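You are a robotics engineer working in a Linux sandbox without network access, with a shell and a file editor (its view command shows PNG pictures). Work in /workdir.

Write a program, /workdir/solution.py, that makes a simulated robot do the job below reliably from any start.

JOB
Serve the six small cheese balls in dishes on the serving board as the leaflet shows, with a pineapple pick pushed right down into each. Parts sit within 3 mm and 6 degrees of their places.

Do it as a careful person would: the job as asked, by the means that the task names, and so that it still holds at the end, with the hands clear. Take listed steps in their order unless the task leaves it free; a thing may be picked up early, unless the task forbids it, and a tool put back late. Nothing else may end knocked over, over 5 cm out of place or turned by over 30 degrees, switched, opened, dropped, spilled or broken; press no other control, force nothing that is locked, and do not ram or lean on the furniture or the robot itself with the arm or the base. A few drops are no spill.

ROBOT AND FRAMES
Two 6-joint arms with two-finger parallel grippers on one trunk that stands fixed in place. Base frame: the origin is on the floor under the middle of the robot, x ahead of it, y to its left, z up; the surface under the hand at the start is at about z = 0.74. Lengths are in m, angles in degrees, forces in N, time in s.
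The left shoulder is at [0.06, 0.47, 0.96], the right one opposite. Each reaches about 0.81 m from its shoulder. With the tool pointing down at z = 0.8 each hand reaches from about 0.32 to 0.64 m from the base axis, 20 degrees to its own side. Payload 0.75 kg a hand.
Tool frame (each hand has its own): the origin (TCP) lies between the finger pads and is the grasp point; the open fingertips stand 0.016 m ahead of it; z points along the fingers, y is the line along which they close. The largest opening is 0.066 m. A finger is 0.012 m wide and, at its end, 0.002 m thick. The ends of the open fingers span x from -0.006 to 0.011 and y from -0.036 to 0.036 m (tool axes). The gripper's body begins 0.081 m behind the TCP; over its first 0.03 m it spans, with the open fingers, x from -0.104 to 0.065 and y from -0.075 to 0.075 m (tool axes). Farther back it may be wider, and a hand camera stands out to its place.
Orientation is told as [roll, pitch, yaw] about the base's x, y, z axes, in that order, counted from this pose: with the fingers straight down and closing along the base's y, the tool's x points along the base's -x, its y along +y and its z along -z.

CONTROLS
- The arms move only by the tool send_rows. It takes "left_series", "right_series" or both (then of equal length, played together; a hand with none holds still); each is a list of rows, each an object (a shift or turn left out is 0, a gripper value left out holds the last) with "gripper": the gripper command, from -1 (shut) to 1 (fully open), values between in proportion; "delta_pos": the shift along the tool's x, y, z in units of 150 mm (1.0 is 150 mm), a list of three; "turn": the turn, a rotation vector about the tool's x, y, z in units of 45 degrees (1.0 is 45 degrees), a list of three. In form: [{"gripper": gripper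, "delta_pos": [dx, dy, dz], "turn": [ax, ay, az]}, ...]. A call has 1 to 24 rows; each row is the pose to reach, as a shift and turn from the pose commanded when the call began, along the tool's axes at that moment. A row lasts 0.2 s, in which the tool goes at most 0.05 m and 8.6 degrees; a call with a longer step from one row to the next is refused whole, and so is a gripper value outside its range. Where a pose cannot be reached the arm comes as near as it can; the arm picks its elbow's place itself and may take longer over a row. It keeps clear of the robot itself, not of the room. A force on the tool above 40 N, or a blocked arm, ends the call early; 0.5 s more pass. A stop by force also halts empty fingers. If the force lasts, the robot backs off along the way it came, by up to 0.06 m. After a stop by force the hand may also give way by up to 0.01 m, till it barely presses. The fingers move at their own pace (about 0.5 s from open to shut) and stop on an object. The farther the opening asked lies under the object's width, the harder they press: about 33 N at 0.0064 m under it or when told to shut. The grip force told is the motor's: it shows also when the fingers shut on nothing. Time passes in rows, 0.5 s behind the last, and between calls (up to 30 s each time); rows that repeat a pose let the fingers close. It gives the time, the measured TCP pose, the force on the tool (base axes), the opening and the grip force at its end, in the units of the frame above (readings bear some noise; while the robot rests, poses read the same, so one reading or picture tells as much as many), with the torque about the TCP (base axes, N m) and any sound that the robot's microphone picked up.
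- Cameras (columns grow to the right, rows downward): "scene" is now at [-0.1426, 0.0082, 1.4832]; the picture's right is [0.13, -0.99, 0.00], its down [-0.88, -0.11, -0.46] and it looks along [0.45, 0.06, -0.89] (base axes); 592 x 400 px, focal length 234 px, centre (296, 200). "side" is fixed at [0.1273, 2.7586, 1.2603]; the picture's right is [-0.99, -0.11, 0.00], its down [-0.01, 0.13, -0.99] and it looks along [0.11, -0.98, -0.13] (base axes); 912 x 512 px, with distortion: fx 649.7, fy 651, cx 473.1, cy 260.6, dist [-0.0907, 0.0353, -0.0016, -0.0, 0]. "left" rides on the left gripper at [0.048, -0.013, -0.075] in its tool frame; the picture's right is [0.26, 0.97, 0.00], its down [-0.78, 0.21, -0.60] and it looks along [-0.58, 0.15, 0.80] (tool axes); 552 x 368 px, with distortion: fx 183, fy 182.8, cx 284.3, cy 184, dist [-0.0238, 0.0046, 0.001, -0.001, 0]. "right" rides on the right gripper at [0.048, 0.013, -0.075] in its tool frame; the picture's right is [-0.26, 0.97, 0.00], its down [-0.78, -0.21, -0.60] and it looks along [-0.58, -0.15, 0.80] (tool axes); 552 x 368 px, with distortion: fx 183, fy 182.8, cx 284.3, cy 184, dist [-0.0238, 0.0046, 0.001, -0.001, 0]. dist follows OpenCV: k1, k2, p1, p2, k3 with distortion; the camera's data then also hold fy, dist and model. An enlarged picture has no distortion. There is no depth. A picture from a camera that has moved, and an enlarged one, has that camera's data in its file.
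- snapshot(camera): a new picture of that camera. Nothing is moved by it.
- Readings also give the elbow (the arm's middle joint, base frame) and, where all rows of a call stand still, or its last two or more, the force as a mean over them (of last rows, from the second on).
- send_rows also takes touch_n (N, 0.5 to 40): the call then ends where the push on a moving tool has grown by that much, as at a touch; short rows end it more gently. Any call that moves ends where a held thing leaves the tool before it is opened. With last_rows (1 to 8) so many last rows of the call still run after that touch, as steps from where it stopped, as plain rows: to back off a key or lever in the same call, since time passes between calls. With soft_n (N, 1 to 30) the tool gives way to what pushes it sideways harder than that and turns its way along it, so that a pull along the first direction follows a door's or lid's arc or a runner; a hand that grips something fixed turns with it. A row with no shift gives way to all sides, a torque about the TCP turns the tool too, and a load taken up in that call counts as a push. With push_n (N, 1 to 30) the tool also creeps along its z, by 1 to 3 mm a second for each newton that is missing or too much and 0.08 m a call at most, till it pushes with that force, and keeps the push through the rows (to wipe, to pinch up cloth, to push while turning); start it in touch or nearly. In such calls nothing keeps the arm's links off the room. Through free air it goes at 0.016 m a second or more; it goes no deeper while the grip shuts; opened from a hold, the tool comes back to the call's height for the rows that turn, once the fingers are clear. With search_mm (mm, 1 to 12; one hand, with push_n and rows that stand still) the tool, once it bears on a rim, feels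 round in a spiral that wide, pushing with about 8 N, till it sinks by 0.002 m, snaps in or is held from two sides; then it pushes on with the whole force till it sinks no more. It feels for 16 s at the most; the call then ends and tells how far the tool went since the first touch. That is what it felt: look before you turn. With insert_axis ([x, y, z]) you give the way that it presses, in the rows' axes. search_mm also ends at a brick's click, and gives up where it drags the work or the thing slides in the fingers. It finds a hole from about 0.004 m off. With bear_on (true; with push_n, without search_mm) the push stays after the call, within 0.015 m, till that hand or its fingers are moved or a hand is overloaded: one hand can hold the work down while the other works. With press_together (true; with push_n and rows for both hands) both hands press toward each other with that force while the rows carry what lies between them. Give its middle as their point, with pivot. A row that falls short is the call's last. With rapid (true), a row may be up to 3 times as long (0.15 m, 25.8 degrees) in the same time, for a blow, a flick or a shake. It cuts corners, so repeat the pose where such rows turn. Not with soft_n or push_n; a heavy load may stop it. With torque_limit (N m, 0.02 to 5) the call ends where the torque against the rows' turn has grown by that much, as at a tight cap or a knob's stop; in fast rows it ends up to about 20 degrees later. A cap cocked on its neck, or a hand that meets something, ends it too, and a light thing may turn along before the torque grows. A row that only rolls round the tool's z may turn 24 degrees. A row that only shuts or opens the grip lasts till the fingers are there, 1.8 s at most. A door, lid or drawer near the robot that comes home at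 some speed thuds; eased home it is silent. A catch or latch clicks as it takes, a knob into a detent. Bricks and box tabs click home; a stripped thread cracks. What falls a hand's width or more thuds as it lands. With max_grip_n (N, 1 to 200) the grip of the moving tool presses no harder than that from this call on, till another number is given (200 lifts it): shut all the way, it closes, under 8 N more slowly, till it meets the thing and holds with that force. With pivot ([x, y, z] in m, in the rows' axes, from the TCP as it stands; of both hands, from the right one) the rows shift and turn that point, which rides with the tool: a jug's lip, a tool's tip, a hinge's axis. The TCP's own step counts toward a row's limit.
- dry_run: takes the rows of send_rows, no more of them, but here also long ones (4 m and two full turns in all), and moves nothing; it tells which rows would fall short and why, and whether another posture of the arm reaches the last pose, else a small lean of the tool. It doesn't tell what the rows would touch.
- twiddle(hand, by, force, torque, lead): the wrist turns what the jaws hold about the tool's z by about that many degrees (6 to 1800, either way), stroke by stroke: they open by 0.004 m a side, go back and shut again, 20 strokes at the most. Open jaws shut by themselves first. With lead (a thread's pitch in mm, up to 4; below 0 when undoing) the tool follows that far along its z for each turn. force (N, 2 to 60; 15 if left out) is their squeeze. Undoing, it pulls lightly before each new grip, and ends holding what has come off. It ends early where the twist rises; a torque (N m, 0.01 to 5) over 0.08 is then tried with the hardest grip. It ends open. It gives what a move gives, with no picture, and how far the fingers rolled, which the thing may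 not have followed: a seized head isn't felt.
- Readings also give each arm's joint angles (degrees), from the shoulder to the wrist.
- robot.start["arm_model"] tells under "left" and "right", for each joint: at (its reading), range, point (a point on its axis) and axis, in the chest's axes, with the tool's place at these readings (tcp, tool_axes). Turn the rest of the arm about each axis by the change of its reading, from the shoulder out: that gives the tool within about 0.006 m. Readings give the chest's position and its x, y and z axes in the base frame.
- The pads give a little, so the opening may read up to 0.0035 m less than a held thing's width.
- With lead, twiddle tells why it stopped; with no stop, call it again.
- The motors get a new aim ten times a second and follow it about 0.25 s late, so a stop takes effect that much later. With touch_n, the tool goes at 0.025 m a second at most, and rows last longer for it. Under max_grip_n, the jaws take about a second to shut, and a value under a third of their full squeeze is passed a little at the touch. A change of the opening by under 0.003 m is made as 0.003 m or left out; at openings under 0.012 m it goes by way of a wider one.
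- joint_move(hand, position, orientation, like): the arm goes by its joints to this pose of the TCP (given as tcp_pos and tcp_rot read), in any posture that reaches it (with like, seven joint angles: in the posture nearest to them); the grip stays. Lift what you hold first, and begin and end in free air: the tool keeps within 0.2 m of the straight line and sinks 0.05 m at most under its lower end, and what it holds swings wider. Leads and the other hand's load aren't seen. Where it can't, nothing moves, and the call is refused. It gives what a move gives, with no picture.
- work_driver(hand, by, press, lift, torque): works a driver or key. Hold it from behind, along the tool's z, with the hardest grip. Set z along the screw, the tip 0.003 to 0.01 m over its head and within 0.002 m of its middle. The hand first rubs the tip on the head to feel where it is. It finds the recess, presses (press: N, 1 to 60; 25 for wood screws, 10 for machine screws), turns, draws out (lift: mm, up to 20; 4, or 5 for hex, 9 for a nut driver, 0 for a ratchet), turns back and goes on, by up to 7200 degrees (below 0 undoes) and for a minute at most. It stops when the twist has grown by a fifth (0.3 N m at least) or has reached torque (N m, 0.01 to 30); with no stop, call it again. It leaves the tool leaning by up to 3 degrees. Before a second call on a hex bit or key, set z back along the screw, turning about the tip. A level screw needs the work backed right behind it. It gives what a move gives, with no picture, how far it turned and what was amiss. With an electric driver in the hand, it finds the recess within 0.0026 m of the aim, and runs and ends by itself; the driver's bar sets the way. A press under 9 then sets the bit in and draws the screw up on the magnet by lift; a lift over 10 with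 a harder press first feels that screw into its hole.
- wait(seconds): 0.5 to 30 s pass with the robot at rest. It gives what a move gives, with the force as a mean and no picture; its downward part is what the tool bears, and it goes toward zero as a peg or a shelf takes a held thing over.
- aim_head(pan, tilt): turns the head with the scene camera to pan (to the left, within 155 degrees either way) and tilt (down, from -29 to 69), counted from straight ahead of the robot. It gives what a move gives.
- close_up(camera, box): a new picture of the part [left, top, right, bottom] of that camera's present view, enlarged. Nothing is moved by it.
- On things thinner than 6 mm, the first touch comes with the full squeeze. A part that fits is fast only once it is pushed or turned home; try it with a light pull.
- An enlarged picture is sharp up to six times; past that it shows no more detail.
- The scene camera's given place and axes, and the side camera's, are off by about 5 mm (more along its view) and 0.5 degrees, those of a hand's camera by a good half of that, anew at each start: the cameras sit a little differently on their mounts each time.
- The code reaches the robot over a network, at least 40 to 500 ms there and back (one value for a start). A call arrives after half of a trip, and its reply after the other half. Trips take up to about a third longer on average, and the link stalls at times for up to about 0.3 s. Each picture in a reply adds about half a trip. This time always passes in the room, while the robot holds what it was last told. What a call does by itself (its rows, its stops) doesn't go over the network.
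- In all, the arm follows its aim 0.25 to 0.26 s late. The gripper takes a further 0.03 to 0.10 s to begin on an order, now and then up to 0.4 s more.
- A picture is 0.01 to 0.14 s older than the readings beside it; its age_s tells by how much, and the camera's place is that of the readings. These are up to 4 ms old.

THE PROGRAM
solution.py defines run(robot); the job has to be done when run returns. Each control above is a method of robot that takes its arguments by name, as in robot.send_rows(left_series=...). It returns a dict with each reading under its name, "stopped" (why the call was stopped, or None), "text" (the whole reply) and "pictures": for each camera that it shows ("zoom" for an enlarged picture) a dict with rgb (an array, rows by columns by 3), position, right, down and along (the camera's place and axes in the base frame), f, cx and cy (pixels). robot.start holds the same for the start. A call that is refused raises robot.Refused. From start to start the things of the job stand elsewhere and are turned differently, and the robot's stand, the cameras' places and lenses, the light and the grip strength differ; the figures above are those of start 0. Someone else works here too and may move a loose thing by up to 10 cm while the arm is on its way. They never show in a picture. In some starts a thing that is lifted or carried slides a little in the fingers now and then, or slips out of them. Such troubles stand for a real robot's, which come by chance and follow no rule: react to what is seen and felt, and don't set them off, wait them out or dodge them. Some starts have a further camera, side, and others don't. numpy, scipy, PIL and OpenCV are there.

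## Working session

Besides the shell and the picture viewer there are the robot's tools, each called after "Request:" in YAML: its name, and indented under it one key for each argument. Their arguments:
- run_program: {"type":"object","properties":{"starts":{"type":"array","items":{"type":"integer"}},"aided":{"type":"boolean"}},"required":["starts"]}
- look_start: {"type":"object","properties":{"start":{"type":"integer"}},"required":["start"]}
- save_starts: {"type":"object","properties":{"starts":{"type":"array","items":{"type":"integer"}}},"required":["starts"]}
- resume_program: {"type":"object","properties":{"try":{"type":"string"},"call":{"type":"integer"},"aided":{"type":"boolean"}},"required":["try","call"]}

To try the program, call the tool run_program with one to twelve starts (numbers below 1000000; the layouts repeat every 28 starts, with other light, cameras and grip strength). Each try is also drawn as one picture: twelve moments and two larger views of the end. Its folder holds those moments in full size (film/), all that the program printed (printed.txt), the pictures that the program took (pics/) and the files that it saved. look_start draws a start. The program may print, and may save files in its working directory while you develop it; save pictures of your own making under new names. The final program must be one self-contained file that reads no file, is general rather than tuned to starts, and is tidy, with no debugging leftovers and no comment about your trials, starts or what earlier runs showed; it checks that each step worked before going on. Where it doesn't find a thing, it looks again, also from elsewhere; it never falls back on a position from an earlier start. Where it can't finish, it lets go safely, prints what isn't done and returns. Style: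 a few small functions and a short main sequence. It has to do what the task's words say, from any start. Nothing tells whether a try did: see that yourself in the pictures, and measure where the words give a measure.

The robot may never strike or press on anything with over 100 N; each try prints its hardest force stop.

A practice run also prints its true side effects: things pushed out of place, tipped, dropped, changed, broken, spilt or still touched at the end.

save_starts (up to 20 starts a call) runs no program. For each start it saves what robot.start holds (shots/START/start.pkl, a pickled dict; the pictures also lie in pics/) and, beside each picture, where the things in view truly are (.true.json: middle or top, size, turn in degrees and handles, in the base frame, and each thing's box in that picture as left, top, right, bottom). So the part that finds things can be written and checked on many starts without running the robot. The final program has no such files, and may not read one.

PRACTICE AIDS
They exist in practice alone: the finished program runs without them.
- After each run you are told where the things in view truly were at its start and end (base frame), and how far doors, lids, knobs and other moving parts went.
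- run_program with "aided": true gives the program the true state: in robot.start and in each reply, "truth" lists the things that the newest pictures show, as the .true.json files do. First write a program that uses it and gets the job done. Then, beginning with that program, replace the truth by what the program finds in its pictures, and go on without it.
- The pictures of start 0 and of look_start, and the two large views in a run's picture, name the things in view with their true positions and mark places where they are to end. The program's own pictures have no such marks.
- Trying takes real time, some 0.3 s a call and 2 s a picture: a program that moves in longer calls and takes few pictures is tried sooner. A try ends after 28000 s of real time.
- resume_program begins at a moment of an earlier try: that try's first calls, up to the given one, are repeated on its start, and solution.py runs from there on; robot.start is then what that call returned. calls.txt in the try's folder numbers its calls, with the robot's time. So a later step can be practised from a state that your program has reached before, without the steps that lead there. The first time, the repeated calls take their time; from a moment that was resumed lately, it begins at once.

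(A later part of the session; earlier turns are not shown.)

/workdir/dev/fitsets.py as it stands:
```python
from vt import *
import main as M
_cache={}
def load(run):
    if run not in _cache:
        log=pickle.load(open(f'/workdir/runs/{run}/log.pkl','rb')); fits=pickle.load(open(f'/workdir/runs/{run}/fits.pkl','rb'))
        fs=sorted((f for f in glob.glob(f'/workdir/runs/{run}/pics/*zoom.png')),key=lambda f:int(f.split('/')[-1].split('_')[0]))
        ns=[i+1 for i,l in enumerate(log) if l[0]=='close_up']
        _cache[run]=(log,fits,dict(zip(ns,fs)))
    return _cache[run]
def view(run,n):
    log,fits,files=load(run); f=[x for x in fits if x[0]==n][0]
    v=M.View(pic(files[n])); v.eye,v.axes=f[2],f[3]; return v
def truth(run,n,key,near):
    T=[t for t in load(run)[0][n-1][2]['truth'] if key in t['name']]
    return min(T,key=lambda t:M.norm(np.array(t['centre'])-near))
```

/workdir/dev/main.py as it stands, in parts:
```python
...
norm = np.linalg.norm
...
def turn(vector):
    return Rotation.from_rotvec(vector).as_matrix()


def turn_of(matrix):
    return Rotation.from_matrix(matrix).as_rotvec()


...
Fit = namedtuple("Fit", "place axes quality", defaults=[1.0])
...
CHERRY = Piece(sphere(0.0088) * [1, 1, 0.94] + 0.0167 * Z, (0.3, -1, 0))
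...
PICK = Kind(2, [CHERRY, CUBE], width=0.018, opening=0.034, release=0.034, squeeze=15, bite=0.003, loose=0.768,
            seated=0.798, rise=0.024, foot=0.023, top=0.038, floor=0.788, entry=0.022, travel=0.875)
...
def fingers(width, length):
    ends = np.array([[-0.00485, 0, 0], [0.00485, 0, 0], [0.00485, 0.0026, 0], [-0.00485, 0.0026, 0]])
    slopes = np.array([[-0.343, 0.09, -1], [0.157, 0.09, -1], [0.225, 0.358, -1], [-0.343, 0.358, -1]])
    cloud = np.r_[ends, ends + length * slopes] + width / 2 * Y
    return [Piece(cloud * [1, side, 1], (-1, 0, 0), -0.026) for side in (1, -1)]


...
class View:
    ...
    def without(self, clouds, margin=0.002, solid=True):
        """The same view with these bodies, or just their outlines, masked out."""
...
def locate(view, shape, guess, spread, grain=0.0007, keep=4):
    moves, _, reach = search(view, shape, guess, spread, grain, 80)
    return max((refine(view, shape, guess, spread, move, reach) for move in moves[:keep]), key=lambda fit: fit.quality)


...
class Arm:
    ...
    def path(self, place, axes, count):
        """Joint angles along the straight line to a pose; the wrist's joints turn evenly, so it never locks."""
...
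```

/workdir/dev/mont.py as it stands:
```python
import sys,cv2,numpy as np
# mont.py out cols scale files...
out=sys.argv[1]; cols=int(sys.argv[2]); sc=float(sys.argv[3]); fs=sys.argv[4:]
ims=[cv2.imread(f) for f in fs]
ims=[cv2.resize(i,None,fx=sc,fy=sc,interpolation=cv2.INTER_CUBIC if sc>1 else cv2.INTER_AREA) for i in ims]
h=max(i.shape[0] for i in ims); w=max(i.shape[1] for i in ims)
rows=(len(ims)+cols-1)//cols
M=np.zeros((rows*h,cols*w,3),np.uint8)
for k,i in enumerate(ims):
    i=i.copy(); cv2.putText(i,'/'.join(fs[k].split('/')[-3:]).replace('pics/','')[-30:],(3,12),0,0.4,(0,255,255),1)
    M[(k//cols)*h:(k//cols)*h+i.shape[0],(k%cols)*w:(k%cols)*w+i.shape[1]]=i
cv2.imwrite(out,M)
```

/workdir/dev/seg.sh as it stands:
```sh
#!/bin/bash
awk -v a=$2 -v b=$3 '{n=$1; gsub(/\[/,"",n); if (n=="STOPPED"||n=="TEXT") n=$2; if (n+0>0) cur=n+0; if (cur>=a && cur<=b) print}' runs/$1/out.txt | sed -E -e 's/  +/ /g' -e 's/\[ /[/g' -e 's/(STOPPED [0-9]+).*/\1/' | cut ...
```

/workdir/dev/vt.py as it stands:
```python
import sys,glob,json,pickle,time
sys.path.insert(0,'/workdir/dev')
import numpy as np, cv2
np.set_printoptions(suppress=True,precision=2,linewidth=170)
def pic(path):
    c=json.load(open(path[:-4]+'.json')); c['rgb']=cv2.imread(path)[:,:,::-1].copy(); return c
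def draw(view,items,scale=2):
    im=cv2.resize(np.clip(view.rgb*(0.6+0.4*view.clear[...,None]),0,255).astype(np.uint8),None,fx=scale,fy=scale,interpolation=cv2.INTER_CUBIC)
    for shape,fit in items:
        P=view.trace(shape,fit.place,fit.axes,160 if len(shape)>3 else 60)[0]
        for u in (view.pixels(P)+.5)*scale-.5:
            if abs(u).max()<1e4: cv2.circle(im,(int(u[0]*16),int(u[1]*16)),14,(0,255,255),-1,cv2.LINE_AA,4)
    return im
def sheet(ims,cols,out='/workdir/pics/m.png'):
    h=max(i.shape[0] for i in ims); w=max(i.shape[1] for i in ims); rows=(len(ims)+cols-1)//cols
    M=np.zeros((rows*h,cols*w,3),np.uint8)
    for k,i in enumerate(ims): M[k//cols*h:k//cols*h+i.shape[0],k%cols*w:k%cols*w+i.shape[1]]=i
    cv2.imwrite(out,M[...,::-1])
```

View /workdir/pics/m.png

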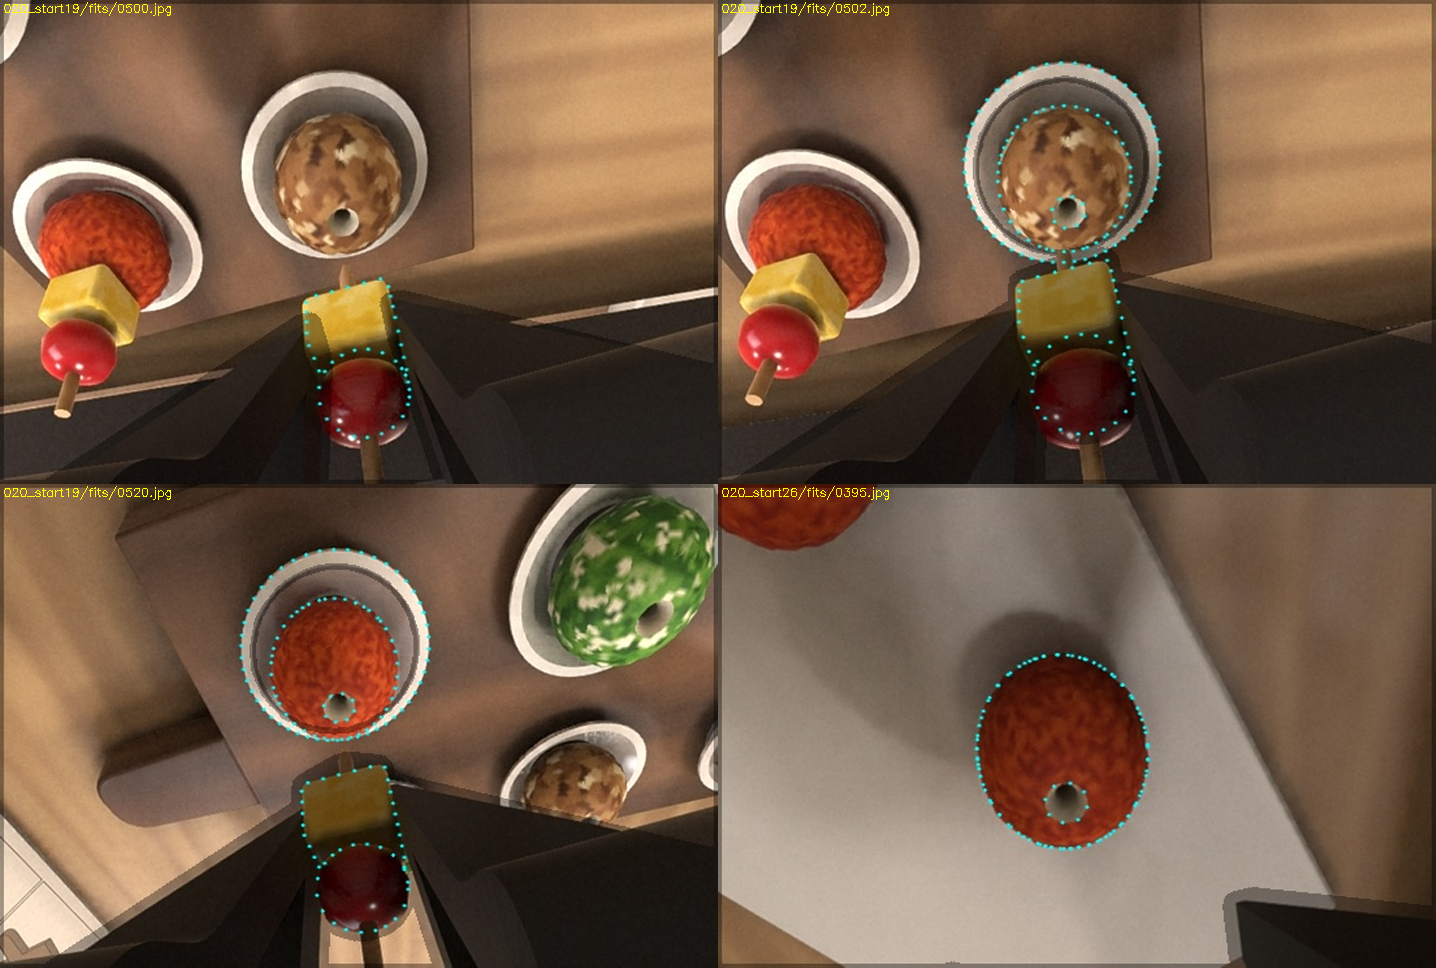

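```bash
cd /workdir; cat > dev/inhand.py <<'E'
import pickle,numpy as np,sys
sys.path.insert(0,'/workdir/dev'); import main as M
np.set_printoptions(suppress=True,precision=1,linewidth=170)
for run in sys.argv[2:]:
    fits=pickle.load(open(f'/workdir/runs/{run}/fits.pkl','rb')); L=pickle.load(open(f'/workdir/runs/{run}/log.pkl','rb')); out=[]
    for f in fits:
        if f[1]==sys.argv[1] and len(f[6])>=3 and abs(np.linalg.norm(f[6][1][:3])-0.0015)<1e-5:
            x,y,z=[r[:3]/np.linalg.norm(r[:3]) for r in f[6][:3]]; d=f[-1][0]-f[4]; t=np.degrees(M.turn_of(f[-1][1]@f[5].T))@y
            T=[t for t in L[f[0]-1][2].get('truth',[]) if np.linalg.norm(np.array(t['centre'])-f[4])<0.03 and t['centre'][2]>f[4][2]-0.015]
            out.append('%d: %.1f,%.1f t%.0f/%s q%.2f'%(f[0],d@x*1e3,d@z*1e3,t,T[0]['tilt'] if T else '?',f[-1][2]))
    print(run[:3]+run[9:],' | '.join(out))
E
python3 dev/inhand.py cherry+ $(cd runs; ls -d 020_* 019_*); python3 dev/inhand.py rim $(cd runs; ls -d 020_* )
```

```text
01919 
0192 497: -0.0,-1.1 t-2/? q0.58 | 527: -0.8,0.4 t0/? q0.66 | 557: -0.2,-0.6 t-3/? q0.57 | 585: -0.6,1.0 t2/? q0.67 | 618: -0.4,0.0 t1/1 q0.59 | 663: 0.4,-0.2 t-2/0 q0.63 | 702: -0.1,-0.9 t-2/? q0.54 | 734: -0.7,1.2 t1/? q0.64 | 767: 1.1,-0.7 t-2/0 q0.49 | 837: 0.4,-0.8 t-2/0 q0.53
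0195 425: -0.6,-0.9 t-1/? q0.54 | 451: -1.6,1.5 t1/? q0.54 | 484: -0.3,-0.7 t-1/? q0.63 | 511: -1.0,1.8 t-2/? q0.61 | 539: -0.4,0.3 t1/? q0.54 | 565: -1.0,1.0 t-1/? q0.58 | 597: -1.8,0.1 t1/1 q0.59 | 630: -2.0,-0.4 t0/1 q0.56 | 657: -1.7,-0.2 t-2/0 q0.60
0198 581: -0.7,0.3 t1/? q0.53 | 604: -1.7,-0.3 t1/? q0.56 | 631: -1.8,0.3 t0/? q0.54 | 676: -0.6,-0.4 t1/? q0.62 | 708: -0.8,0.6 t1/? q0.57 | 767: -1.7,0.6 t1/1 q0.53 | 854: -0.7,-0.6 t-0/1 q0.58 | 886: -1.0,-0.8 t0/1 q0.57
02013 457: -2.6,-0.2 t0/? q0.51 | 479: -1.2,1.3 t1/? q0.59 | 516: -1.3,-0.1 t1/? q0.53 | 586: 0.4,-0.2 t1/? q0.55 | 628: -0.7,-0.6 t-1/? q0.52 | 671: -0.9,2.0 t2/? q0.63 | 703: -1.7,0.0 t1/1 q0.54 | 744: -0.1,1.5 t1/0 q0.63 | 781: -0.9,0.1 t1/0 q0.53 | 809: -0.4,1.8 t2/0 q0.63 | 838: -1.0,-0.5 t-0/0 q0.52
02019 428: -0.9,-0.6 t1/0 q0.59 | 457: -0.4,2.1 t-0/0 q0.51 | 500: -1.2,1.5 t-8/0 q0.49 | 502: 0.2,-0.2 t-3/8 q0.41 | 520: 0.6,-2.7 t9/1 q0.56 | 549: -1.3,1.0 t-11/1 q0.47 | 551: 0.5,-1.4 t-1/11 q0.39 | 601: -1.9,0.8 t-1/? q0.51 | 640: -1.3,-0.0 t-1/? q0.46 | 657: -0.2,1.0 t-10/? q0.48 | 659: -0.0,-0.6 t10/? q0.46 | 661: -0.0,0.7 t-10/? q0.44 | 694: -1.4,1.2 t-10/? q0.51 | 696: 0.2,-1.3 t9/? q0.49 | 698: -0.0,0.7 t-10/? q0.44
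02020 581: -0.7,-0.0 t1/? q0.66 | 614: -1.0,-0.1 t-3/? q0.56 | 636: -1.3,-0.3 t-0/? q0.55 | 664: -1.5,0.3 t-1/? q0.57 | 691: 0.0,-0.5 t-2/? q0.56 | 729: -1.9,0.3 t-0/1 q0.60 | 777: -0.9,0.6 t1/1 q0.57 | 807: -0.2,0.3 t-2/0 q0.65 | 839: -1.7,-0.2 t1/1 q0.58
02026 516: -0.8,0.2 t-1/? q0.56 | 542: -0.7,0.8 t1/? q0.59 | 578: -1.9,1.2 t1/? q0.64 | 604: 0.5,-0.0 t-2/? q0.58 | 639: -1.8,1.4 t2/? q0.60 | 666: -1.1,0.8 t0/1 q0.61 | 701: 0.5,0.5 t1/1 q0.62 | 738: -0.1,1.2 t2/0 q0.65
0207 
0209 446: -1.7,0.3 t2/? q0.53 | 448: -0.0,-0.2 t-0/? q0.57 | 486: -2.0,0.3 t1/? q0.54 | 539: -0.4,1.2 t1/? q0.64 | 578: -0.8,0.2 t1/? q0.52 | 609: -1.1,-0.0 t-2/0 q0.52 | 648: -0.9,0.4 t2/0 q0.52 | 682: -1.6,0.1 t1/1 q0.50
02013 67: 0.2,-0.4 t-0/0 q0.54 | 84: 0.6,-0.4 t-0/0 q0.67 | 105: 1.0,-0.5 t-0/0 q0.88 | 128: 0.8,-0.6 t-0/0 q0.86 | 150: 0.1,-0.6 t-0/1 q0.63 | 171: -0.1,-3.0 t-6/0 q0.52 | 173: 0.4,2.7 t5/6 q0.72 | 175: -0.5,-2.4 t-6/0 q0.56
02019 64: 0.3,-0.1 t-0/1 q0.70 | 84: -1.4,0.6 t1/0 q0.74 | 108: 0.3,-0.4 t-0/0 q0.88 | 129: 0.1,-0.2 t-0/1 q0.88 | 153: -0.2,-0.1 t-0/1 q0.90 | 173: 0.0,-0.7 t-1/1 q0.66
02020 125: -0.1,-0.5 t0/0 q0.52 | 145: -0.4,0.1 t-0/0 q0.90 | 167: 0.0,-0.6 t-0/1 q0.88 | 208: 1.1,-0.6 t-0/0 q0.85 | 228: 0.0,-0.0 t-0/1 q0.73 | 254: 0.1,0.0 t0/1 q0.72 | 275: 0.6,-0.2 t-1/1 q0.49
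02026 63: -0.2,-1.0 t-0/0 q0.90 | 83: 0.4,-0.5 t0/1 q0.91 | 106: 2.3,-0.4 t-1/1 q0.92 | 146: 0.5,-0.6 t0/1 q0.65 | 166: 0.0,-0.8 t-0/1 q0.81 | 190: -0.1,-1.7 t1/2 q0.72
0207 65: -0.2,-0.5 t-0/1 q0.89 | 84: -0.2,-0.4 t-0/0 q0.81 | 107: 0.1,-0.6 t-1/1 q0.86 | 124: -0.5,-0.5 t-1/1 q0.70 | 147: -0.5,-0.3 t-0/1 q0.74 | 168: -1.7,0.8 t1/1 q0.85 | 188: -0.9,2.0 t8/12 q0.32 | 190: -0.3,1.3 t1/6 q0.41 | 213: -2.0,4.2 t8/13 q0.48 | 215: -2.8,-1.2 t5/5 q0.65 | 217: -0.2,0.4 t-0/2 q0.71
0209 64: 0.1,-0.2 t-1/1 q0.93 | 82: 0.2,-0.5 t-0/1 q0.90 | 102: 0.2,-0.4 t-0/0 q0.84 | 122: 0.3,-0.5 t-1/0 q0.87 | 148: -1.8,-0.8 t-2/6 q0.60 | 150: 4.1,-4.0 t-2/2 q0.58 | 178: -0.1,-0.4 t-0/0 q0.84
```

```bash
cd /workdir; bash dev/seg.sh 020_start7 120 134 | grep -v board; bash dev/seg.sh 020_start7 166 178| grep -v board; python3 - <<'E'
import pickle,numpy as np
L=pickle.load(open('runs/020_start7/log.pkl','rb')); last=None
for n,(a,k,r) in enumerate(L,1):
    if n>412:
        T=[(t['centre'],t['tilt'],t['yaw']) for t in r.get('truth',[]) if 'paprika' in t['name'] and t['centre'][1]<0]
        if T and T!=last: print(n,r.get('time'),T); last=T
L=pickle.load(open('runs/020_start19/log.pkl','rb')); last=None
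for n,(a,k,r) in enumerate(L,1):
    if n>500:
        T=[(t['centre'],t['tilt'],t['yaw']) for t in r.get('truth',[]) if 'pineapple' in t['name'] and t['tilt']>20]
        if T and T!=last: print(n,r.get('time'),T); last=T
E
ls runs/020_start7/film | tail -4;  ls runs/020_start7/pics | tail -14
```

```text
 124 rim q0.70 d[0. -0.3 0.6] turn[-0.6 -0. -0. ] | true [341. 3. 813.] err [-6.5 -5.4 -0.5] tilt 1 yaw -99.0
 126 go x2 miss [-0.1 -0.2 0.6]
 130 go x4 miss [0.5 -0.7 1.3]
 131 grip 66.0 -> 66.1 at [337.5 -7.8 762.5] q [-57. -38. 76. -5. 32. 4.]
 134 rim q0.99 d[-0.9 -0.4 2.3] turn[11.3 0. 0. ] | true [340. 3. 772.] err [-5.8 -7.4 -0.3] tilt 12 yaw -100.0
[134 300s 359s] check misfit 1.87 [1, 1, 0, 0, 0, 1]
[134 300s 359s] choose left dish [263. 279.5 758. ] lean 20 seat 3 goal 3
 168 rim q0.85 d[0. -1.8 0.7] turn[1. -0. 0.] | true [343. -76. 810.] err [-6.5 -7.6 1.3] tilt 1 yaw -16.0
 172 go x4 miss [0.2 -0.5 0.7]
 174 go x2 miss [0.1 -0.7 1.4]
 175 grip 66.0 -> 65.7 at [335.5 -86.7 764.9] q [-53. -30. 71. -71. 29. 97.]
 178 rim q0.42 d[3.7 -1.2 -0.9] turn[6.3 0.7 -0. ] | true [343. -73. 773.] err [-3.7 -10.2 -4.3] tilt 12 yaw -16.0
[178 387s 473s] check misfit 1.06 [1, 1, 0, 1, 0, 1]
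[178 387s 473s] choose left dish [335.1 -3.8 769. ] lean 20 seat 2 goal 2
413 832.0 [([0.182, -0.158, 0.758], 45, -91.0)]
426 864.5 [([0.182, -0.158, 0.758], 44, -91.0)]
434 None [([0.183, -0.158, 0.758], 44, -91.0)]
457 942.6 [([0.183, -0.158, 0.759], 44, -90.0)]
488 1021.0 [([0.183, -0.158, 0.759], 43, -90.0)]
509 1031.5 [([0.278, -0.172, 0.953], 22, 42.0)]
510 1037.0 [([0.301, -0.442, 1.045], 24, -71.0)]
511 1040.2 [([0.306, -0.481, 1.061], 21, -90.0)]
512 1041.2 [([0.298, -0.468, 1.044], 24, -89.0)]
513 None [([0.298, -0.468, 1.044], 24, -90.0)]
514 None [([0.298, -0.468, 1.043], 24, -89.0)]
575 1168.2 [([0.29, -0.015, 0.774], 77, 77.0)]
643 1316.6 [([0.289, -0.016, 0.775], 73, 75.0)]
644 1319.5 [([0.29, -0.016, 0.774], 78, 75.0)]
667 1376.5 [([0.292, -0.021, 0.769], 100, 58.0)]
668 1378.5 [([0.292, -0.021, 0.768], 99, 58.0)]
670 1381.7 [([0.292, -0.022, 0.767], 90, 31.0)]
714 1480.1 [([0.296, -0.023, 0.767], 90, 23.0)]
766 1596.8 [([0.296, -0.024, 0.767], 90, 24.0)]
08_639s.png
09_832s.png
10_928s.png
11_1074s.png
541_zoom.json
541_zoom.png
546_zoom.json
546_zoom.png
551_zoom.json
551_zoom.png
552_zoom.json
552_zoom.png
553_zoom.json
553_zoom.png
555_zoom.json
555_zoom.png
559_zoom.json
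559_zoom.png
```

```bash
cd /workdir; bash dev/seg.sh 020_start7 118 134; bash dev/seg.sh 020_start7 163 201;  python3 dev/mont.py pics/m.png 3 0.9 runs/020_start7/fits/0{122,124,134,166,168,178}.jpg runs/020_start7/pics/55{1,2,3}_zoom.png
```

```text
 118 go x1 miss [0.7 -0.8 0.1]
 119 grip 1.0 -> 53.2 at [308. 171.2 749.4] q [-38. -53. 111. -43. 27. 97.]
 123 board q0.76 d[-0.7 0.9 0.2] turn[-0.1 0.1 -0.2] | true [380. 0. 758.] err [-6.9 -3.6 0.2] tilt 0 yaw -90.0
 124 rim q0.70 d[0. -0.3 0.6] turn[-0.6 -0. -0. ] | true [341. 3. 813.] err [-6.5 -5.4 -0.5] tilt 1 yaw -99.0
 126 go x2 miss [-0.1 -0.2 0.6]
 130 go x4 miss [0.5 -0.7 1.3]
 131 grip 66.0 -> 66.1 at [337.5 -7.8 762.5] q [-57. -38. 76. -5. 32. 4.]
 133 board q0.80 d[0. -0.2 0.2] turn[-0.1 0.1 0. ] | true [380. 0. 758.] err [-6.9 -3.8 0.2] tilt 0 yaw -90.0
 134 rim q0.99 d[-0.9 -0.4 2.3] turn[11.3 0. 0. ] | true [340. 3. 772.] err [-5.8 -7.4 -0.3] tilt 12 yaw -100.0
[134 300s 359s] check misfit 1.87 [1, 1, 0, 0, 0, 1]
[134 300s 359s] choose left dish [263. 279.5 758. ] lean 20 seat 3 goal 3
 163 grip 1.0 -> 52.8 at [210.4 171.5 752.3] q [-34. -46. 111. -58. 55. 153.]
 167 board q0.73 d[0.1 0.4 0.6] turn[-0.1 0.1 -0.1] | true [380. 0. 758.] err [-6.9 -3.6 0.6] tilt 0 yaw -90.0
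 168 rim q0.85 d[0. -1.8 0.7] turn[1. -0. 0.] | true [343. -76. 810.] err [-6.5 -7.6 1.3] tilt 1 yaw -16.0
 172 go x4 miss [0.2 -0.5 0.7]
 174 go x2 miss [0.1 -0.7 1.4]
 175 grip 66.0 -> 65.7 at [335.5 -86.7 764.9] q [-53. -30. 71. -71. 29. 97.]
 177 board q0.66 d[-0.3 -0.1 0.4] turn[-0.1 0.1 -0. ] | true [380. 0. 758.] err [-7.1 -3.7 0.4] tilt 0 yaw -90.0
 178 rim q0.42 d[3.7 -1.2 -0.9] turn[6.3 0.7 -0. ] | true [343. -73. 773.] err [-3.7 -10.2 -4.3] tilt 12 yaw -16.0
[178 387s 473s] check misfit 1.06 [1, 1, 0, 1, 0, 1]
[178 387s 473s] choose left dish [335.1 -3.8 769. ] lean 20 seat 2 goal 2
 180 grip 66.0 -> 65.7 at [336.1 -5.2 820.5] q [-57. -45. 75. -5. 40. 4.]
 181 rim q0.48 d[0.6 -1.6 0.3] turn[0. 0. 0.] | true [340. 3. 772.] err [-4.3 -8.4 -2.7] tilt 12 yaw -100.0
 181 rim q0.99 d[-1.4 1.2 2.4] turn[11.2 -0.3 0. ] | true [340. 3. 772.] err [-5.8 -7.2 -0.3] tilt 12 yaw -100.0
 183 go x1 miss [0.6 0.5 0.1]
 184 grip 1.0 -> 53.2 at [335.3 -6.6 764.1] q [-57. -39. 76. -5. 33. 4.]
 187 board q0.76 d[0.4 0.3 0.3] turn[-0.1 0.1 -0.2] | true [380. 0. 758.] err [-6.7 -3.4 0.3] tilt 0 yaw -90.0
 188 rim q0.32 d[0.3 -1.6 -1.5] turn[7.2 3.3 0. ] | true [342. 3. 811.] err [-5.4 -8.7 -2.8] tilt 12 yaw -101.0
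 190 rim q0.41 d[0.3 -0.9 -1. ] turn[0.8 0.2 -0. ] | true [342. 5. 810.] err [-5.8 -8.7 -3. ] tilt 6 yaw -100.0
 195 go x5 miss [-0.1 0.2 -0.3]
 197 go x2 miss [-0.2 -1. 0.4]
 198 grip 66.0 -> 66.1 at [336.8 -4.6 765.8] q [-57. -42. 85. -8. 19. 8.]
 200 board q0.73 d[-0.3 0. 0.4] turn[-0.1 0. -0.3] | true [380. 0. 758.] err [-7. -3.4 0.4] tilt 0 yaw -90.0
 201 rim q0.36 d[1.4 1.4 -1.5] turn[3. 0.2 -0. ] | true [341. 6. 773.] err [-4.6 -7.9 -5.1] tilt 13 yaw -101.0
[201 426s 524s] check misfit 0.49 [1, 1, 1, 1, 0, 1]
[201 426s 524s] choose left dish [335.9 -81.9 769. ] lean 20 seat 4 goal 4[ WARN:0@0.008] global loadsave.cpp:275 findDecoder imread_('runs/020_start7/fits/0122.jpg'): can't open/read file: check file path/integrity
[ WARN:0@0.011] global loadsave.cpp:275 findDecoder imread_('runs/020_start7/fits/0166.jpg'): can't open/read file: check file path/integrity
Traceback (most recent call last):
  File "/workdir/dev/mont.py", line 5, in <module>
    ims=[cv2.resize(i,None,fx=sc,fy=sc,interpolation=cv2.INTER_CUBIC if sc>1 else cv2.INTER_AREA) for i in ims]
         ~~~~~~~~~~^^^^^^^^^^^^^^^^^^^^^^^^^^^^^^^^^^^^^^^^^^^^^^^^^^^^^^^^^^^^^^^^^^^^^^^^^^^^^^
cv2.error: OpenCV(4.12.0) /io/opencv/modules/imgproc/src/resize.cpp:4208: error: (-215:Assertion failed) !ssize.empty() in function 'resize'
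```

View /workdir/pics/m.png

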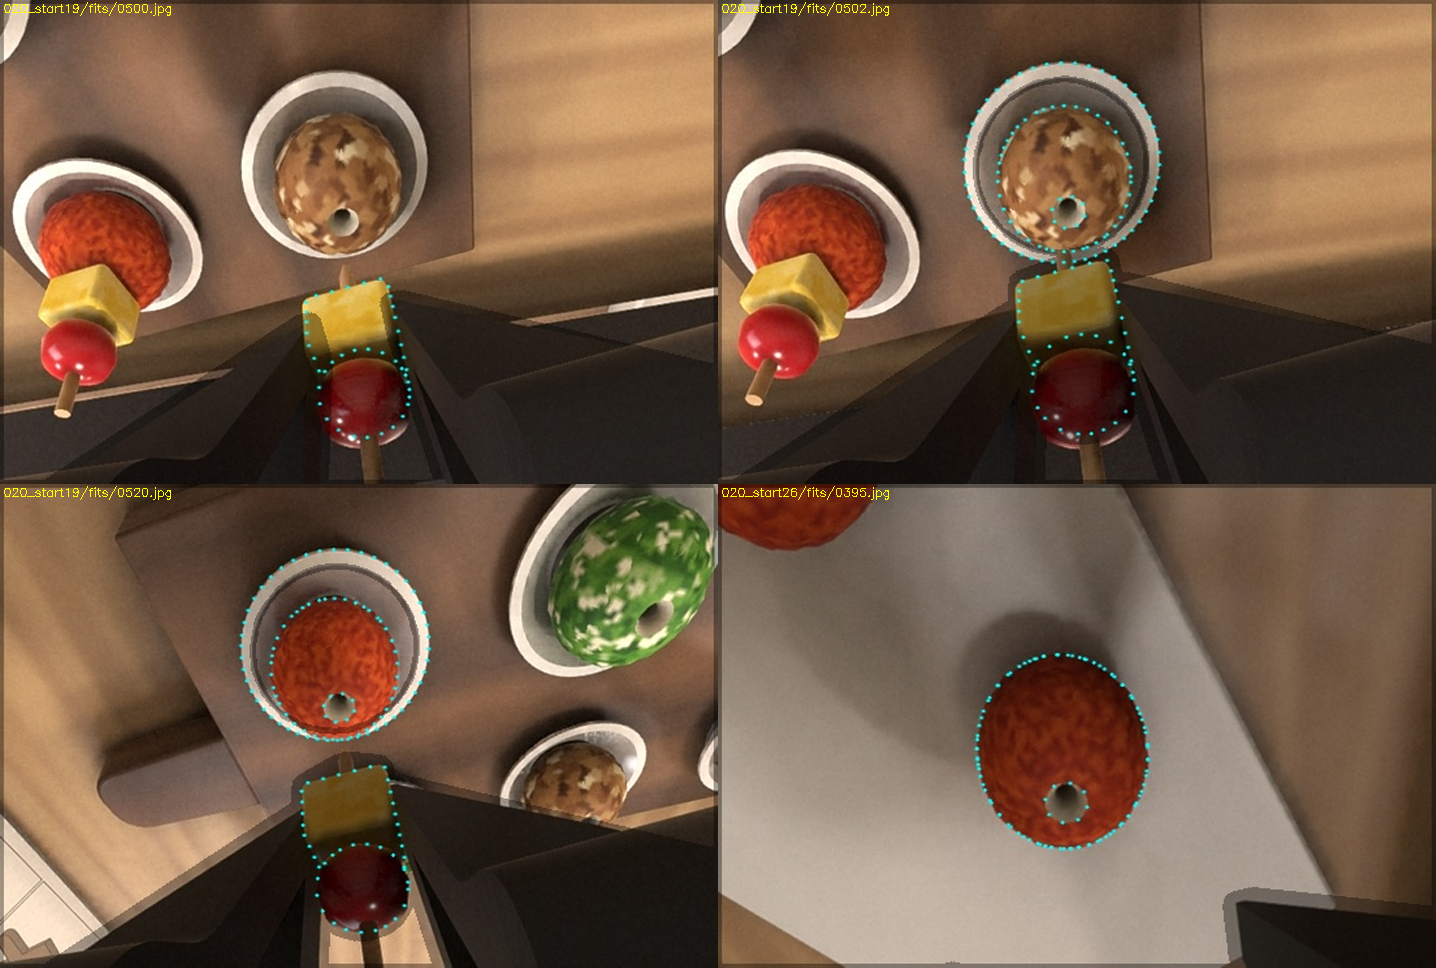

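```bash
cd /workdir; python3 dev/mont.py pics/m.png 3 1.0 runs/020_start7/fits/0{123,124,134,167,168,201}.jpg runs/020_start7/pics/55{1,2,3}_zoom.png; grep -E "learn|fingers" runs/020_start7/out.txt | cut -c1-260 | sed -E 's/ +/ /g' | head -16; cat runs/020_start7/pics/000_left.json
```

```text
 9 fingers q0.93 d[ 1.2 -5.1 -0.9] turn[0. 0. 0.] 
[9 16s 23s] learn ('left', array([0.1]), array([-0.3, 0.1, 0. , 1.6, 0.6, 0.4, -0.1, 0. , 0. ]), array([-5.8, -8.3, 0.2]))
[11 22s 28s] learn ('left', array([1. , 0.7]), array([-1. , 0.1, 0.1, 3. , 0.2, -1. , 0.4, 0.3, -0. ]), array([-5.6, -6.3, 0.5]))
[14 31s 37s] learn ('left', array([2.5, 0.7, 1.7]), array([-1.1, 0.2, -0.1, 3.4, 0.4, -1.4, 0.2, 0.1, -0. ]), array([-6.5, -7.2, 1.1]))
[16 37s 43s] learn ('left', array([3.4, 1.2, 1.2, 1.1]), array([-0.8, 0.2, 0.1, 3.5, 0.3, -1.1, 0.3, 0.1, -0. ]), array([-10.1, -9.8, 1.3]))
[18 41s 47s] learn ('left', array([3.7, 1.2, 1.3, 1. , 0.9]), array([-1.1, 0.1, 0.1, 3.6, 0.3, -1.5, 0.1, 0.1, -0. ]), array([-7.5, -7.9, 0.8]))
[21 51s 57s] learn ('left', array([4. , 1.5, 1.2, 0.7, 0.6, 1.7]), array([-1. , 0.2, 0. , 3.7, 0.3, -1.5, 0.1, 0.1, -0. ]), array([-8.8, -8.7, 0.8]))
[24 63s 70s] learn ('left', array([3.9, 1.4, 1.3, 0.8, 0.7, 1.7, 1.3]), array([-1. , 0.2, -0.1, 3.7, 0.3, -1.5, 0.1, 0.1, -0. ]), array([-8.5, -8.2, 0.8]))
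 32 fingers q0.96 d[-0.2 0.3 -1.2] turn[0. 0. 0.] 
[32 85s 92s] learn ('right', array([0.1]), array([ 0.7, 0. , 0.1, -3.8, 0.5, -5.4, 0. , 0. , -0.1]), array([-7.4, 3.3, 0.2]))
[34 91s 97s] learn ('right', array([1.3, 1.2]), array([ 1.3, 0.2, -0.2, -5.1, 0.7, -4.1, -0.3, -0.3, -0.1]), array([-7.4, 1.8, 0.7]))
[37 100s 106s] learn ('right', array([1.7, 0.9, 0.7]), array([ 1.5, 0.3, -0.3, -5.3, 0.7, -3.8, -0.3, -0.1, -0.1]), array([-6.5, 0.5, 0.6]))
[39 106s 113s] learn ('right', array([2.1, 0.6, 0.6, 0.8]), array([ 1.6, 0.3, -0.2, -5.4, 0.6, -3.8, -0.3, -0.2, -0.1]), array([-6.6, 0.6, 0.4]))
[41 111s 118s] learn ('right', array([2.4, 0.8, 0.8, 0.8, 0.7]), array([ 2. , 0.3, -0.3, -5.5, 0.7, -3.3, -0.1, -0.2, -0.1]), array([-3.6, -2. , 0.6]))
[44 120s 127s] learn ('right', array([2.3, 0.8, 0.8, 0.8, 0.7, 0.6]), array([ 2.1, 0.3, -0.2, -5.5, 0.6, -3.3, -0.1, -0.2, -0.1]), array([-3. , -1.9, 0.6]))
{"position": [0.2398, -0.0301, 1.0571], "right": [-0.2501, 0.9681, 0.0151], "down": [0.7805, 0.1923, 0.5948], "along": [0.573, 0.1606, -0.8036], "f": 183.0, "cx": 284.3, "cy": 184.0, "fy": 182.8, "dist": [-0.0238, 0.0046, 0.001, -0.001, 0], "model": "radial", "age_s": 0.025}
```

View /workdir/pics/m.png

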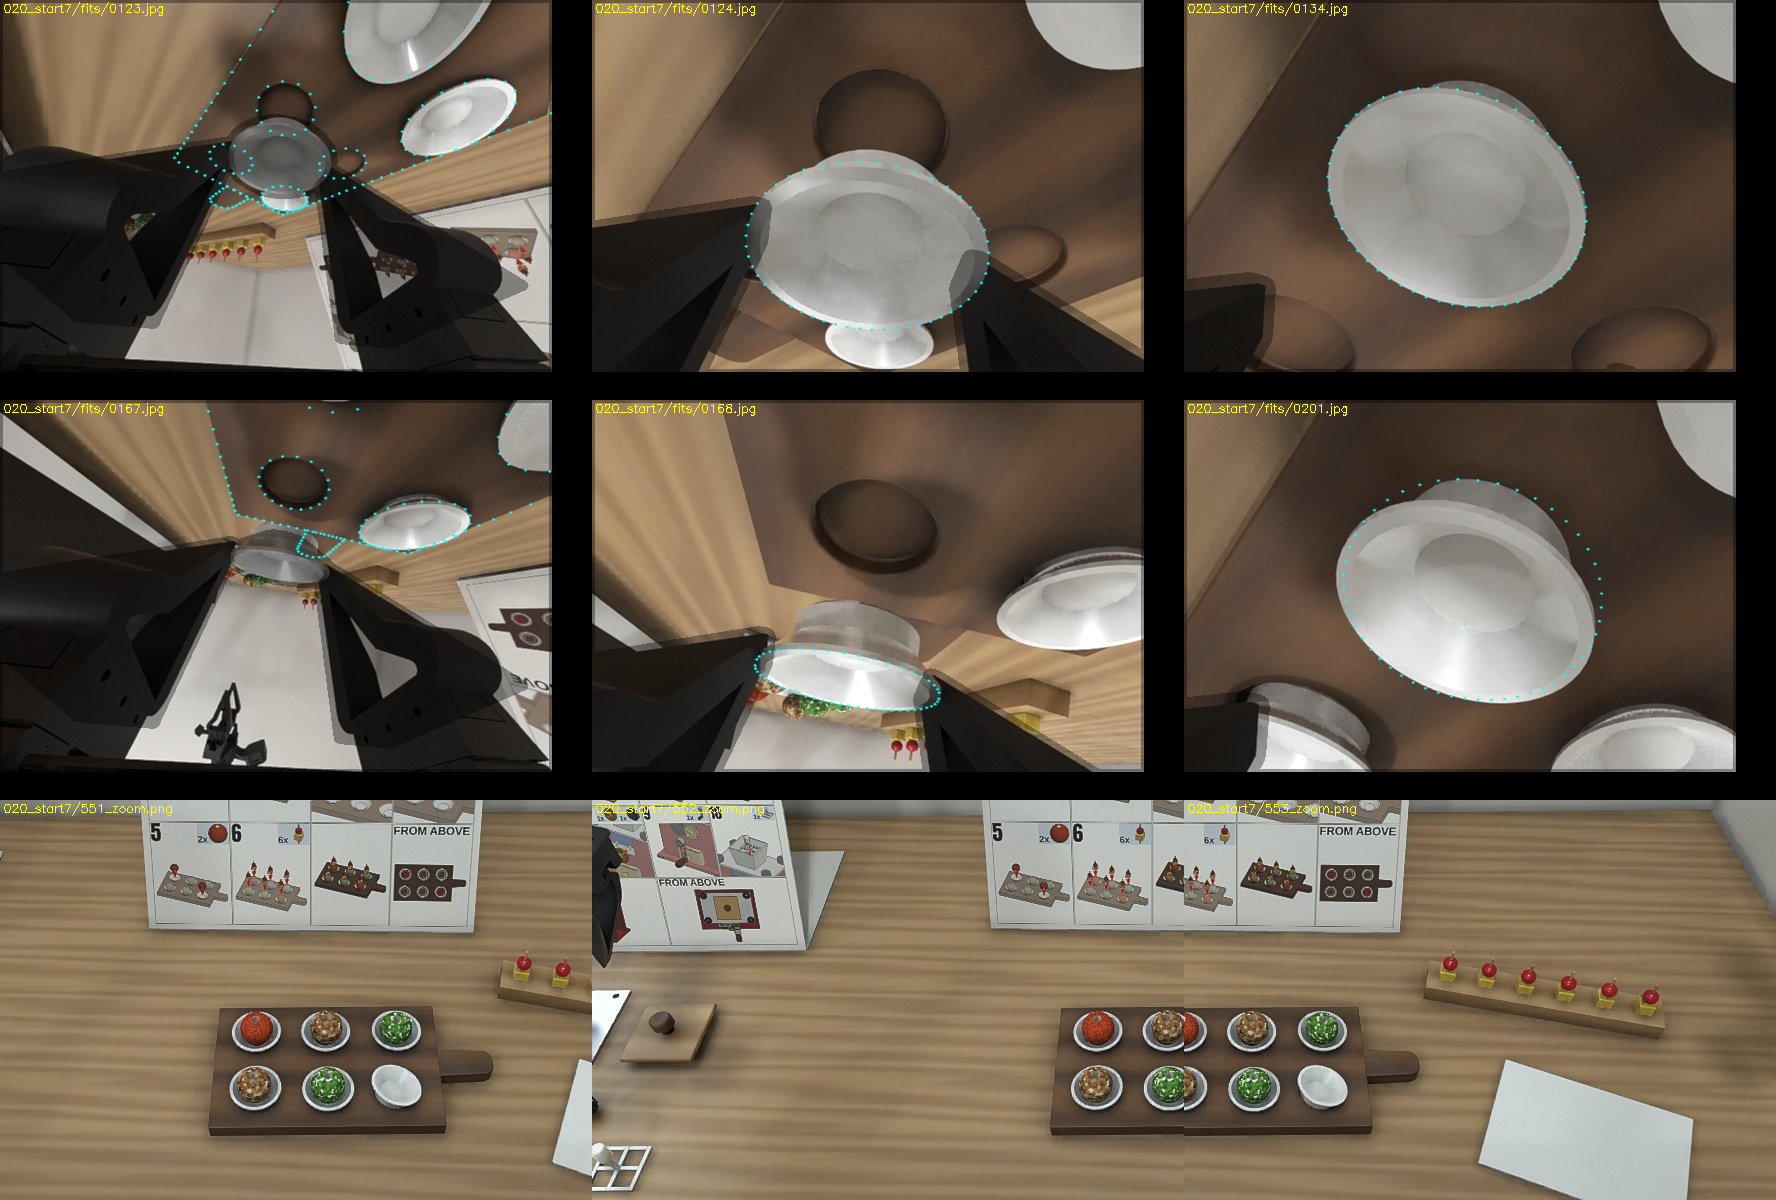

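```bash
cd /workdir/dev; cat > t9.py <<'E'
from fitsets import *
import os
np.set_printoptions(suppress=True,precision=1,linewidth=200)
runs=sorted(r for r in os.listdir('/workdir/runs') if r[:3] in('019','020'))
cases=[]
for run in runs:
    log,fits,files=load(run); prev=-9
    for f in fits:
        if f[1]=='cherry+' and len(f[6])==5 and abs(np.linalg.norm(f[6][1][:3])-0.0015)<1e-5:
            first=f[0]-prev>5 and f[0] not in (520,657,694+999); prev=f[0]
            if not first: continue
            A=np.array([r[:3]/np.linalg.norm(r[:3]) for r in f[6][:3]]).T
            v=view(run,f[0]); place=f[4]+0.003*A[:,2]
            v=v.without([place+p.cloud@A.T for p in M.fingers(0.0175,0.075)])
            cases.append((run,f[0],v,M.Fit(f[4],f[5]),f[6],A))
def trial(label,shape,spread=lambda s:s):
    R=[]
    for run,n,v,g,s,A in cases:
        f=M.locate(v,shape,g,spread(s)); R.append((np.degrees(M.turn_of(f.axes@g.axes.T))@A[:,1],f.quality,*(A.T@(f.place-g.place)*1e3)))
    R=np.array(R); bad=np.array(['19'==c[0][-2:] for c in cases])
    print(label,'others: mean',R[~bad].mean(0).round(2),'std',R[~bad].std(0).round(2),'max tilt',np.abs(R[~bad,0]).max().round(1),'minq',R[:,1].min().round(2),'\n    19:',R[bad,0],(R[bad,1]*100).round())
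    return R
if __name__=='__main__':
    print(len(cases))
    trial('base',M.PICK.shape)
    trial('fixed',M.PICK.shape,lambda s:s[:3])
    trial('tint.85',[M.CHERRY._replace(tint=(0.85,-1,0)),M.CUBE])
    trial('tint1',[M.CHERRY._replace(tint=(1,-1,0.3)),M.CUBE])
E
time python3 t9.py
```

```text
68
base others: mean [ 0.   0.6 -0.8 -0.1  0.2] std [1.4 0.  0.8 0.2 0.7] max tilt 2.9 minq 0.46 
    19: [ -2.   -0.2  -0.3 -10.9  -1.4  -1.2  -9.6] [59. 54. 51. 49. 53. 46. 46.]
fixed others: mean [ 0.   0.6 -0.9 -0.1  0.3] std [0.  0.1 0.7 0.3 0.7] max tilt 0.0 minq 0.47 
    19: [0. 0. 0. 0. 0. 0. 0.] [59. 53. 52. 51. 52. 50. 51.]
tint.85 others: mean [-2.4  0.6 -0.7 -0.  -0.3] std [2.  0.1 0.7 0.2 0.9] max tilt 5.8 minq 0.43 
    19: [-3.8 -3.  -3.7 -4.  -1.2 -4.  -3.6] [61. 57. 56. 53. 60. 56. 59.]
tint1 others: mean [-2.3  0.3 -1.  -0.1  0.7] std [1.7 0.1 0.8 0.3 0.9] max tilt 7.1 minq -0.07 
    19: [ 0.6 -0.2 -3.7 -4.1  0.9 -4.  -3.6] [33. 58. 55. 52. 26. 52. 54.]
real	0m33.918s
user	0m31.442s
sys	0m3.289s
```

```bash
cd /workdir/dev; cat > fin.py <<'E'
"""final errors from the report of the true places (works for aided runs via log, and unaided via text on stdin)"""
import pickle,numpy as np,sys,re
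sys.path.insert(0,'/workdir/dev'); import main as M
def report(tag,T):
    b=[t for t in T if 'board' in t['name']][0]; D=[t for t in T if 'dish' in t['name']]
    R=M.turn(np.radians(b['yaw'])*M.Z); S=(np.array(b['centre'])+(M.SEATS-0.03*M.X)@R.T)[:,:2]; out=[]
    for k,s in enumerate(S):
        near=lambda key:min((t for t in T if key in t['name']),key=lambda t:M.norm(t['centre'][:2]-s))
        d,l,p=near('dish'),near('ball'),near('pineapple'); e=lambda a,c:M.norm(np.array(a['centre'][:2])-c)*1e3
        txt='%s d%.1f b%.1f/%.1f'%(l['name'][:3],e(d,s),e(l,s),e(l,d['centre'][:2]))
        if e(p,s)<20: txt+=' p z%d y%+d'%(round(p['centre'][2]*1e3),(p['yaw']-b['yaw']+45)%90-45)
        if abs(d['centre'][2]-.76)>.0011 or abs(l['centre'][2]-.775)>.0011: txt+=' Z!'
        out.append(txt)
    print(tag,' | '.join(out))
for run in sys.argv[1:]:
    L=pickle.load(open(f'/workdir/runs/{run}/log.pkl','rb')); T=[r['truth'] for a,k,r in L if r.get('truth')][-1]
    try: report(run,T)
    except Exception as e: print(run,e)
E
python3 fin.py 020_start{20,13,26,9} 019_start{2,5,8}; cd ..; python3 dev/acc.py 020_start{20,13,26,9} | cut -c1-130; grep -h "go x" runs/020_start{20,13,26,9}/out.txt | awk '{print $3}' | sort | uniq -c
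```

```text
020_start20 pec d2.6 b1.2/1.4 | pap d0.2 b1.5/1.4 | chi d1.1 b2.4/1.4 | pec d1.1 b1.3/2.0 p z805 y+1 | pap d2.1 b3.1/1.0 p z805 y+1 | chi d1.5 b1.9/1.0 p z805 y+0
020_start13 pec d1.2 b2.1/2.0 p z805 y+0 | pap d1.5 b1.5/0.0 p z805 y-1 | chi d0.4 b0.4/0.0 | pec d1.5 b0.8/1.0 p z805 y+0 | pap d1.9 b2.4/1.0 | chi d1.2 b0.9/1.4
020_start26 pec d0.3 b0.7/1.0 | pap d0.4 b1.4/1.0 | chi d0.6 b1.4/1.0 | pec d1.7 b0.6/2.0 p z805 y+0 | pap d2.0 b1.9/2.0 p z805 y+0 | chi d0.9 b3.1/2.2 p z805 y+1
020_start9 pec d0.4 b1.4/1.4 | pap d0.9 b0.8/1.4 | chi d0.5 b0.5/0.0 p z805 y+0 | pec d1.3 b1.3/0.0 | pap d1.0 b1.9/1.4 p z805 y+0 | chi d1.8 b2.2/1.4 p z805 y-1
019_start2 pec d1.4 b1.0/1.0 p z805 y+0 | pap d1.4 b1.4/0.0 p z805 y+0 | chi d1.4 b2.2/3.0 p z805 y+1 | pec d2.0 b1.0/1.0 | pap d1.0 b3.2/2.2 | chi d2.0 b3.0/1.0
019_start5 pec d0.6 b2.6/2.0 | pap d0.9 b2.7/2.2 | chi d2.2 b3.8/2.2 | pec d0.5 b1.6/2.0 p z805 y+0 | pap d1.2 b0.4/1.4 p z805 y+1 | chi d1.1 b1.1/0.0 p z805 y+0
019_start8 pec d1.2 b0.9/1.0 p z805 y-1 | pap d1.9 b0.7/1.4 p z805 y-1 | chi d0.9 b2.0/1.4 | pec d0.5 b1.0/1.4 p z805 y-1 | pap d1.4 b2.0/1.0 | chi d1.1 b2.6/2.0
start20 324 ball m0.89 q0.69 vs dish [2.  1.6] [2. 2.] vs seat [2.1 1.7] [4.6 3.1] 
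start20 452 ball m0.94 q0.66 vs dish [2.1 1.9] [2. 2.] vs seat [1.8 1.2] [1.7 1.9] 
start13 415 ball m0.77 q0.84 vs dish [ 0.  -0.5] [ 0. -1.] vs seat [ 1.  -2.1] [ 0.5 -2.8] 
start13 433 ball m0.74 q0.85 vs dish [0.8 0.6] [1. 1.] vs seat [ 2.1 -0.7] [ 1.5 -0.8] 
start13 500 pick m0.76 q0.75 vs dish [0.6 0.1] [1. 0.] vs seat [ 1.9 -1.3] [ 1.5 -1.8] tilt 0.4 high 1.3
start13 549 pick m0.86 q0.77 vs dish [-0.7  0. ] [-1.  0.] vs seat [ 0.3 -2.4] [-0.5 -1.8] tilt 0.3 high 1.0
start13 567 pick m0.76 q0.76 vs dish [0.8 0.5] [1. 0.] vs seat [ 1.8 -1.4] [ 1.5 -1.8] tilt 0.6 high 1.0
start13 608 pick m1.08 q0.56 vs dish [-3.9  1.2] [-2.  0.] vs seat [-3.8  1.7] [-0.8 -0.1] tilt 2.9 high 1.5
start13 656 pick m0.79 q0.59 vs dish [-2.3  1.7] [-1.  1.] vs seat [-2.3  2.1] [0.2 0.9] tilt 0.6 high 1.4
start13 681 pick m0.76 q0.59 vs dish [-1.6  1.2] [-1.  1.] vs seat [-1.4  1.1] [-1.4  1. ] tilt 0.5 high 1.0
start26 238 ball m0.77 q0.64 vs dish [0.1 2.3] [-1.  2.] vs seat [-0.3  2.2] [-0.3  2.1] 
start26 263 ball m0.91 q0.78 vs dish [-0.9  0.6] [-1.  1.] vs seat [-2.6  0.9] [-1.7  1.5] 
start26 303 ball m0.75 q0.68 vs dish [ 1.1 -0.5] [1. 0.] vs seat [-1.4 -1.8] [-0.7 -0.5] 
start26 362 ball m1.05 q0.59 vs dish [-0.8  1.8] [-1.  2.] vs seat [-2.   2.4] [-1.3  2.5] 
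start26 685 pick m1.23 q0.67 vs dish [-0.8 -0.6] [-1. -1.] vs seat [-2.7 -1.6] [-2.7 -1.5] tilt 0.2 high 1.3
start9 219 ball m0.92 q0.66 vs dish [1.2 2.5] [2. 2.] vs seat [0.1 2.3] [0.7 1.7] 
start9 403 ball m0.84 q0.83 vs dish [0.7 1.8] [1. 2.] vs seat [1.1 2.3] [1.5 2.9] 
start9 470 pick m1.63 q0.64 vs dish [-2.  -3.8] [-1.  1.] vs seat [-3.3 -4.2] [-1.3  0.7] tilt 2.5 high 6.0
start9 703 pick m1.26 q0.55 vs dish [-1.9 -3.2] [-2.  0.] vs seat [-2.4 -3.2] [-2.4  0.3] tilt 0.7 high 3.0
ball [0. 0.] [0.8 0.7] 63
balls [-0.1  0.2] [1.3 0.9] 63
     19 x0
    212 x1
     83 x2
     87 x3
      9 x4
      9 x5
```

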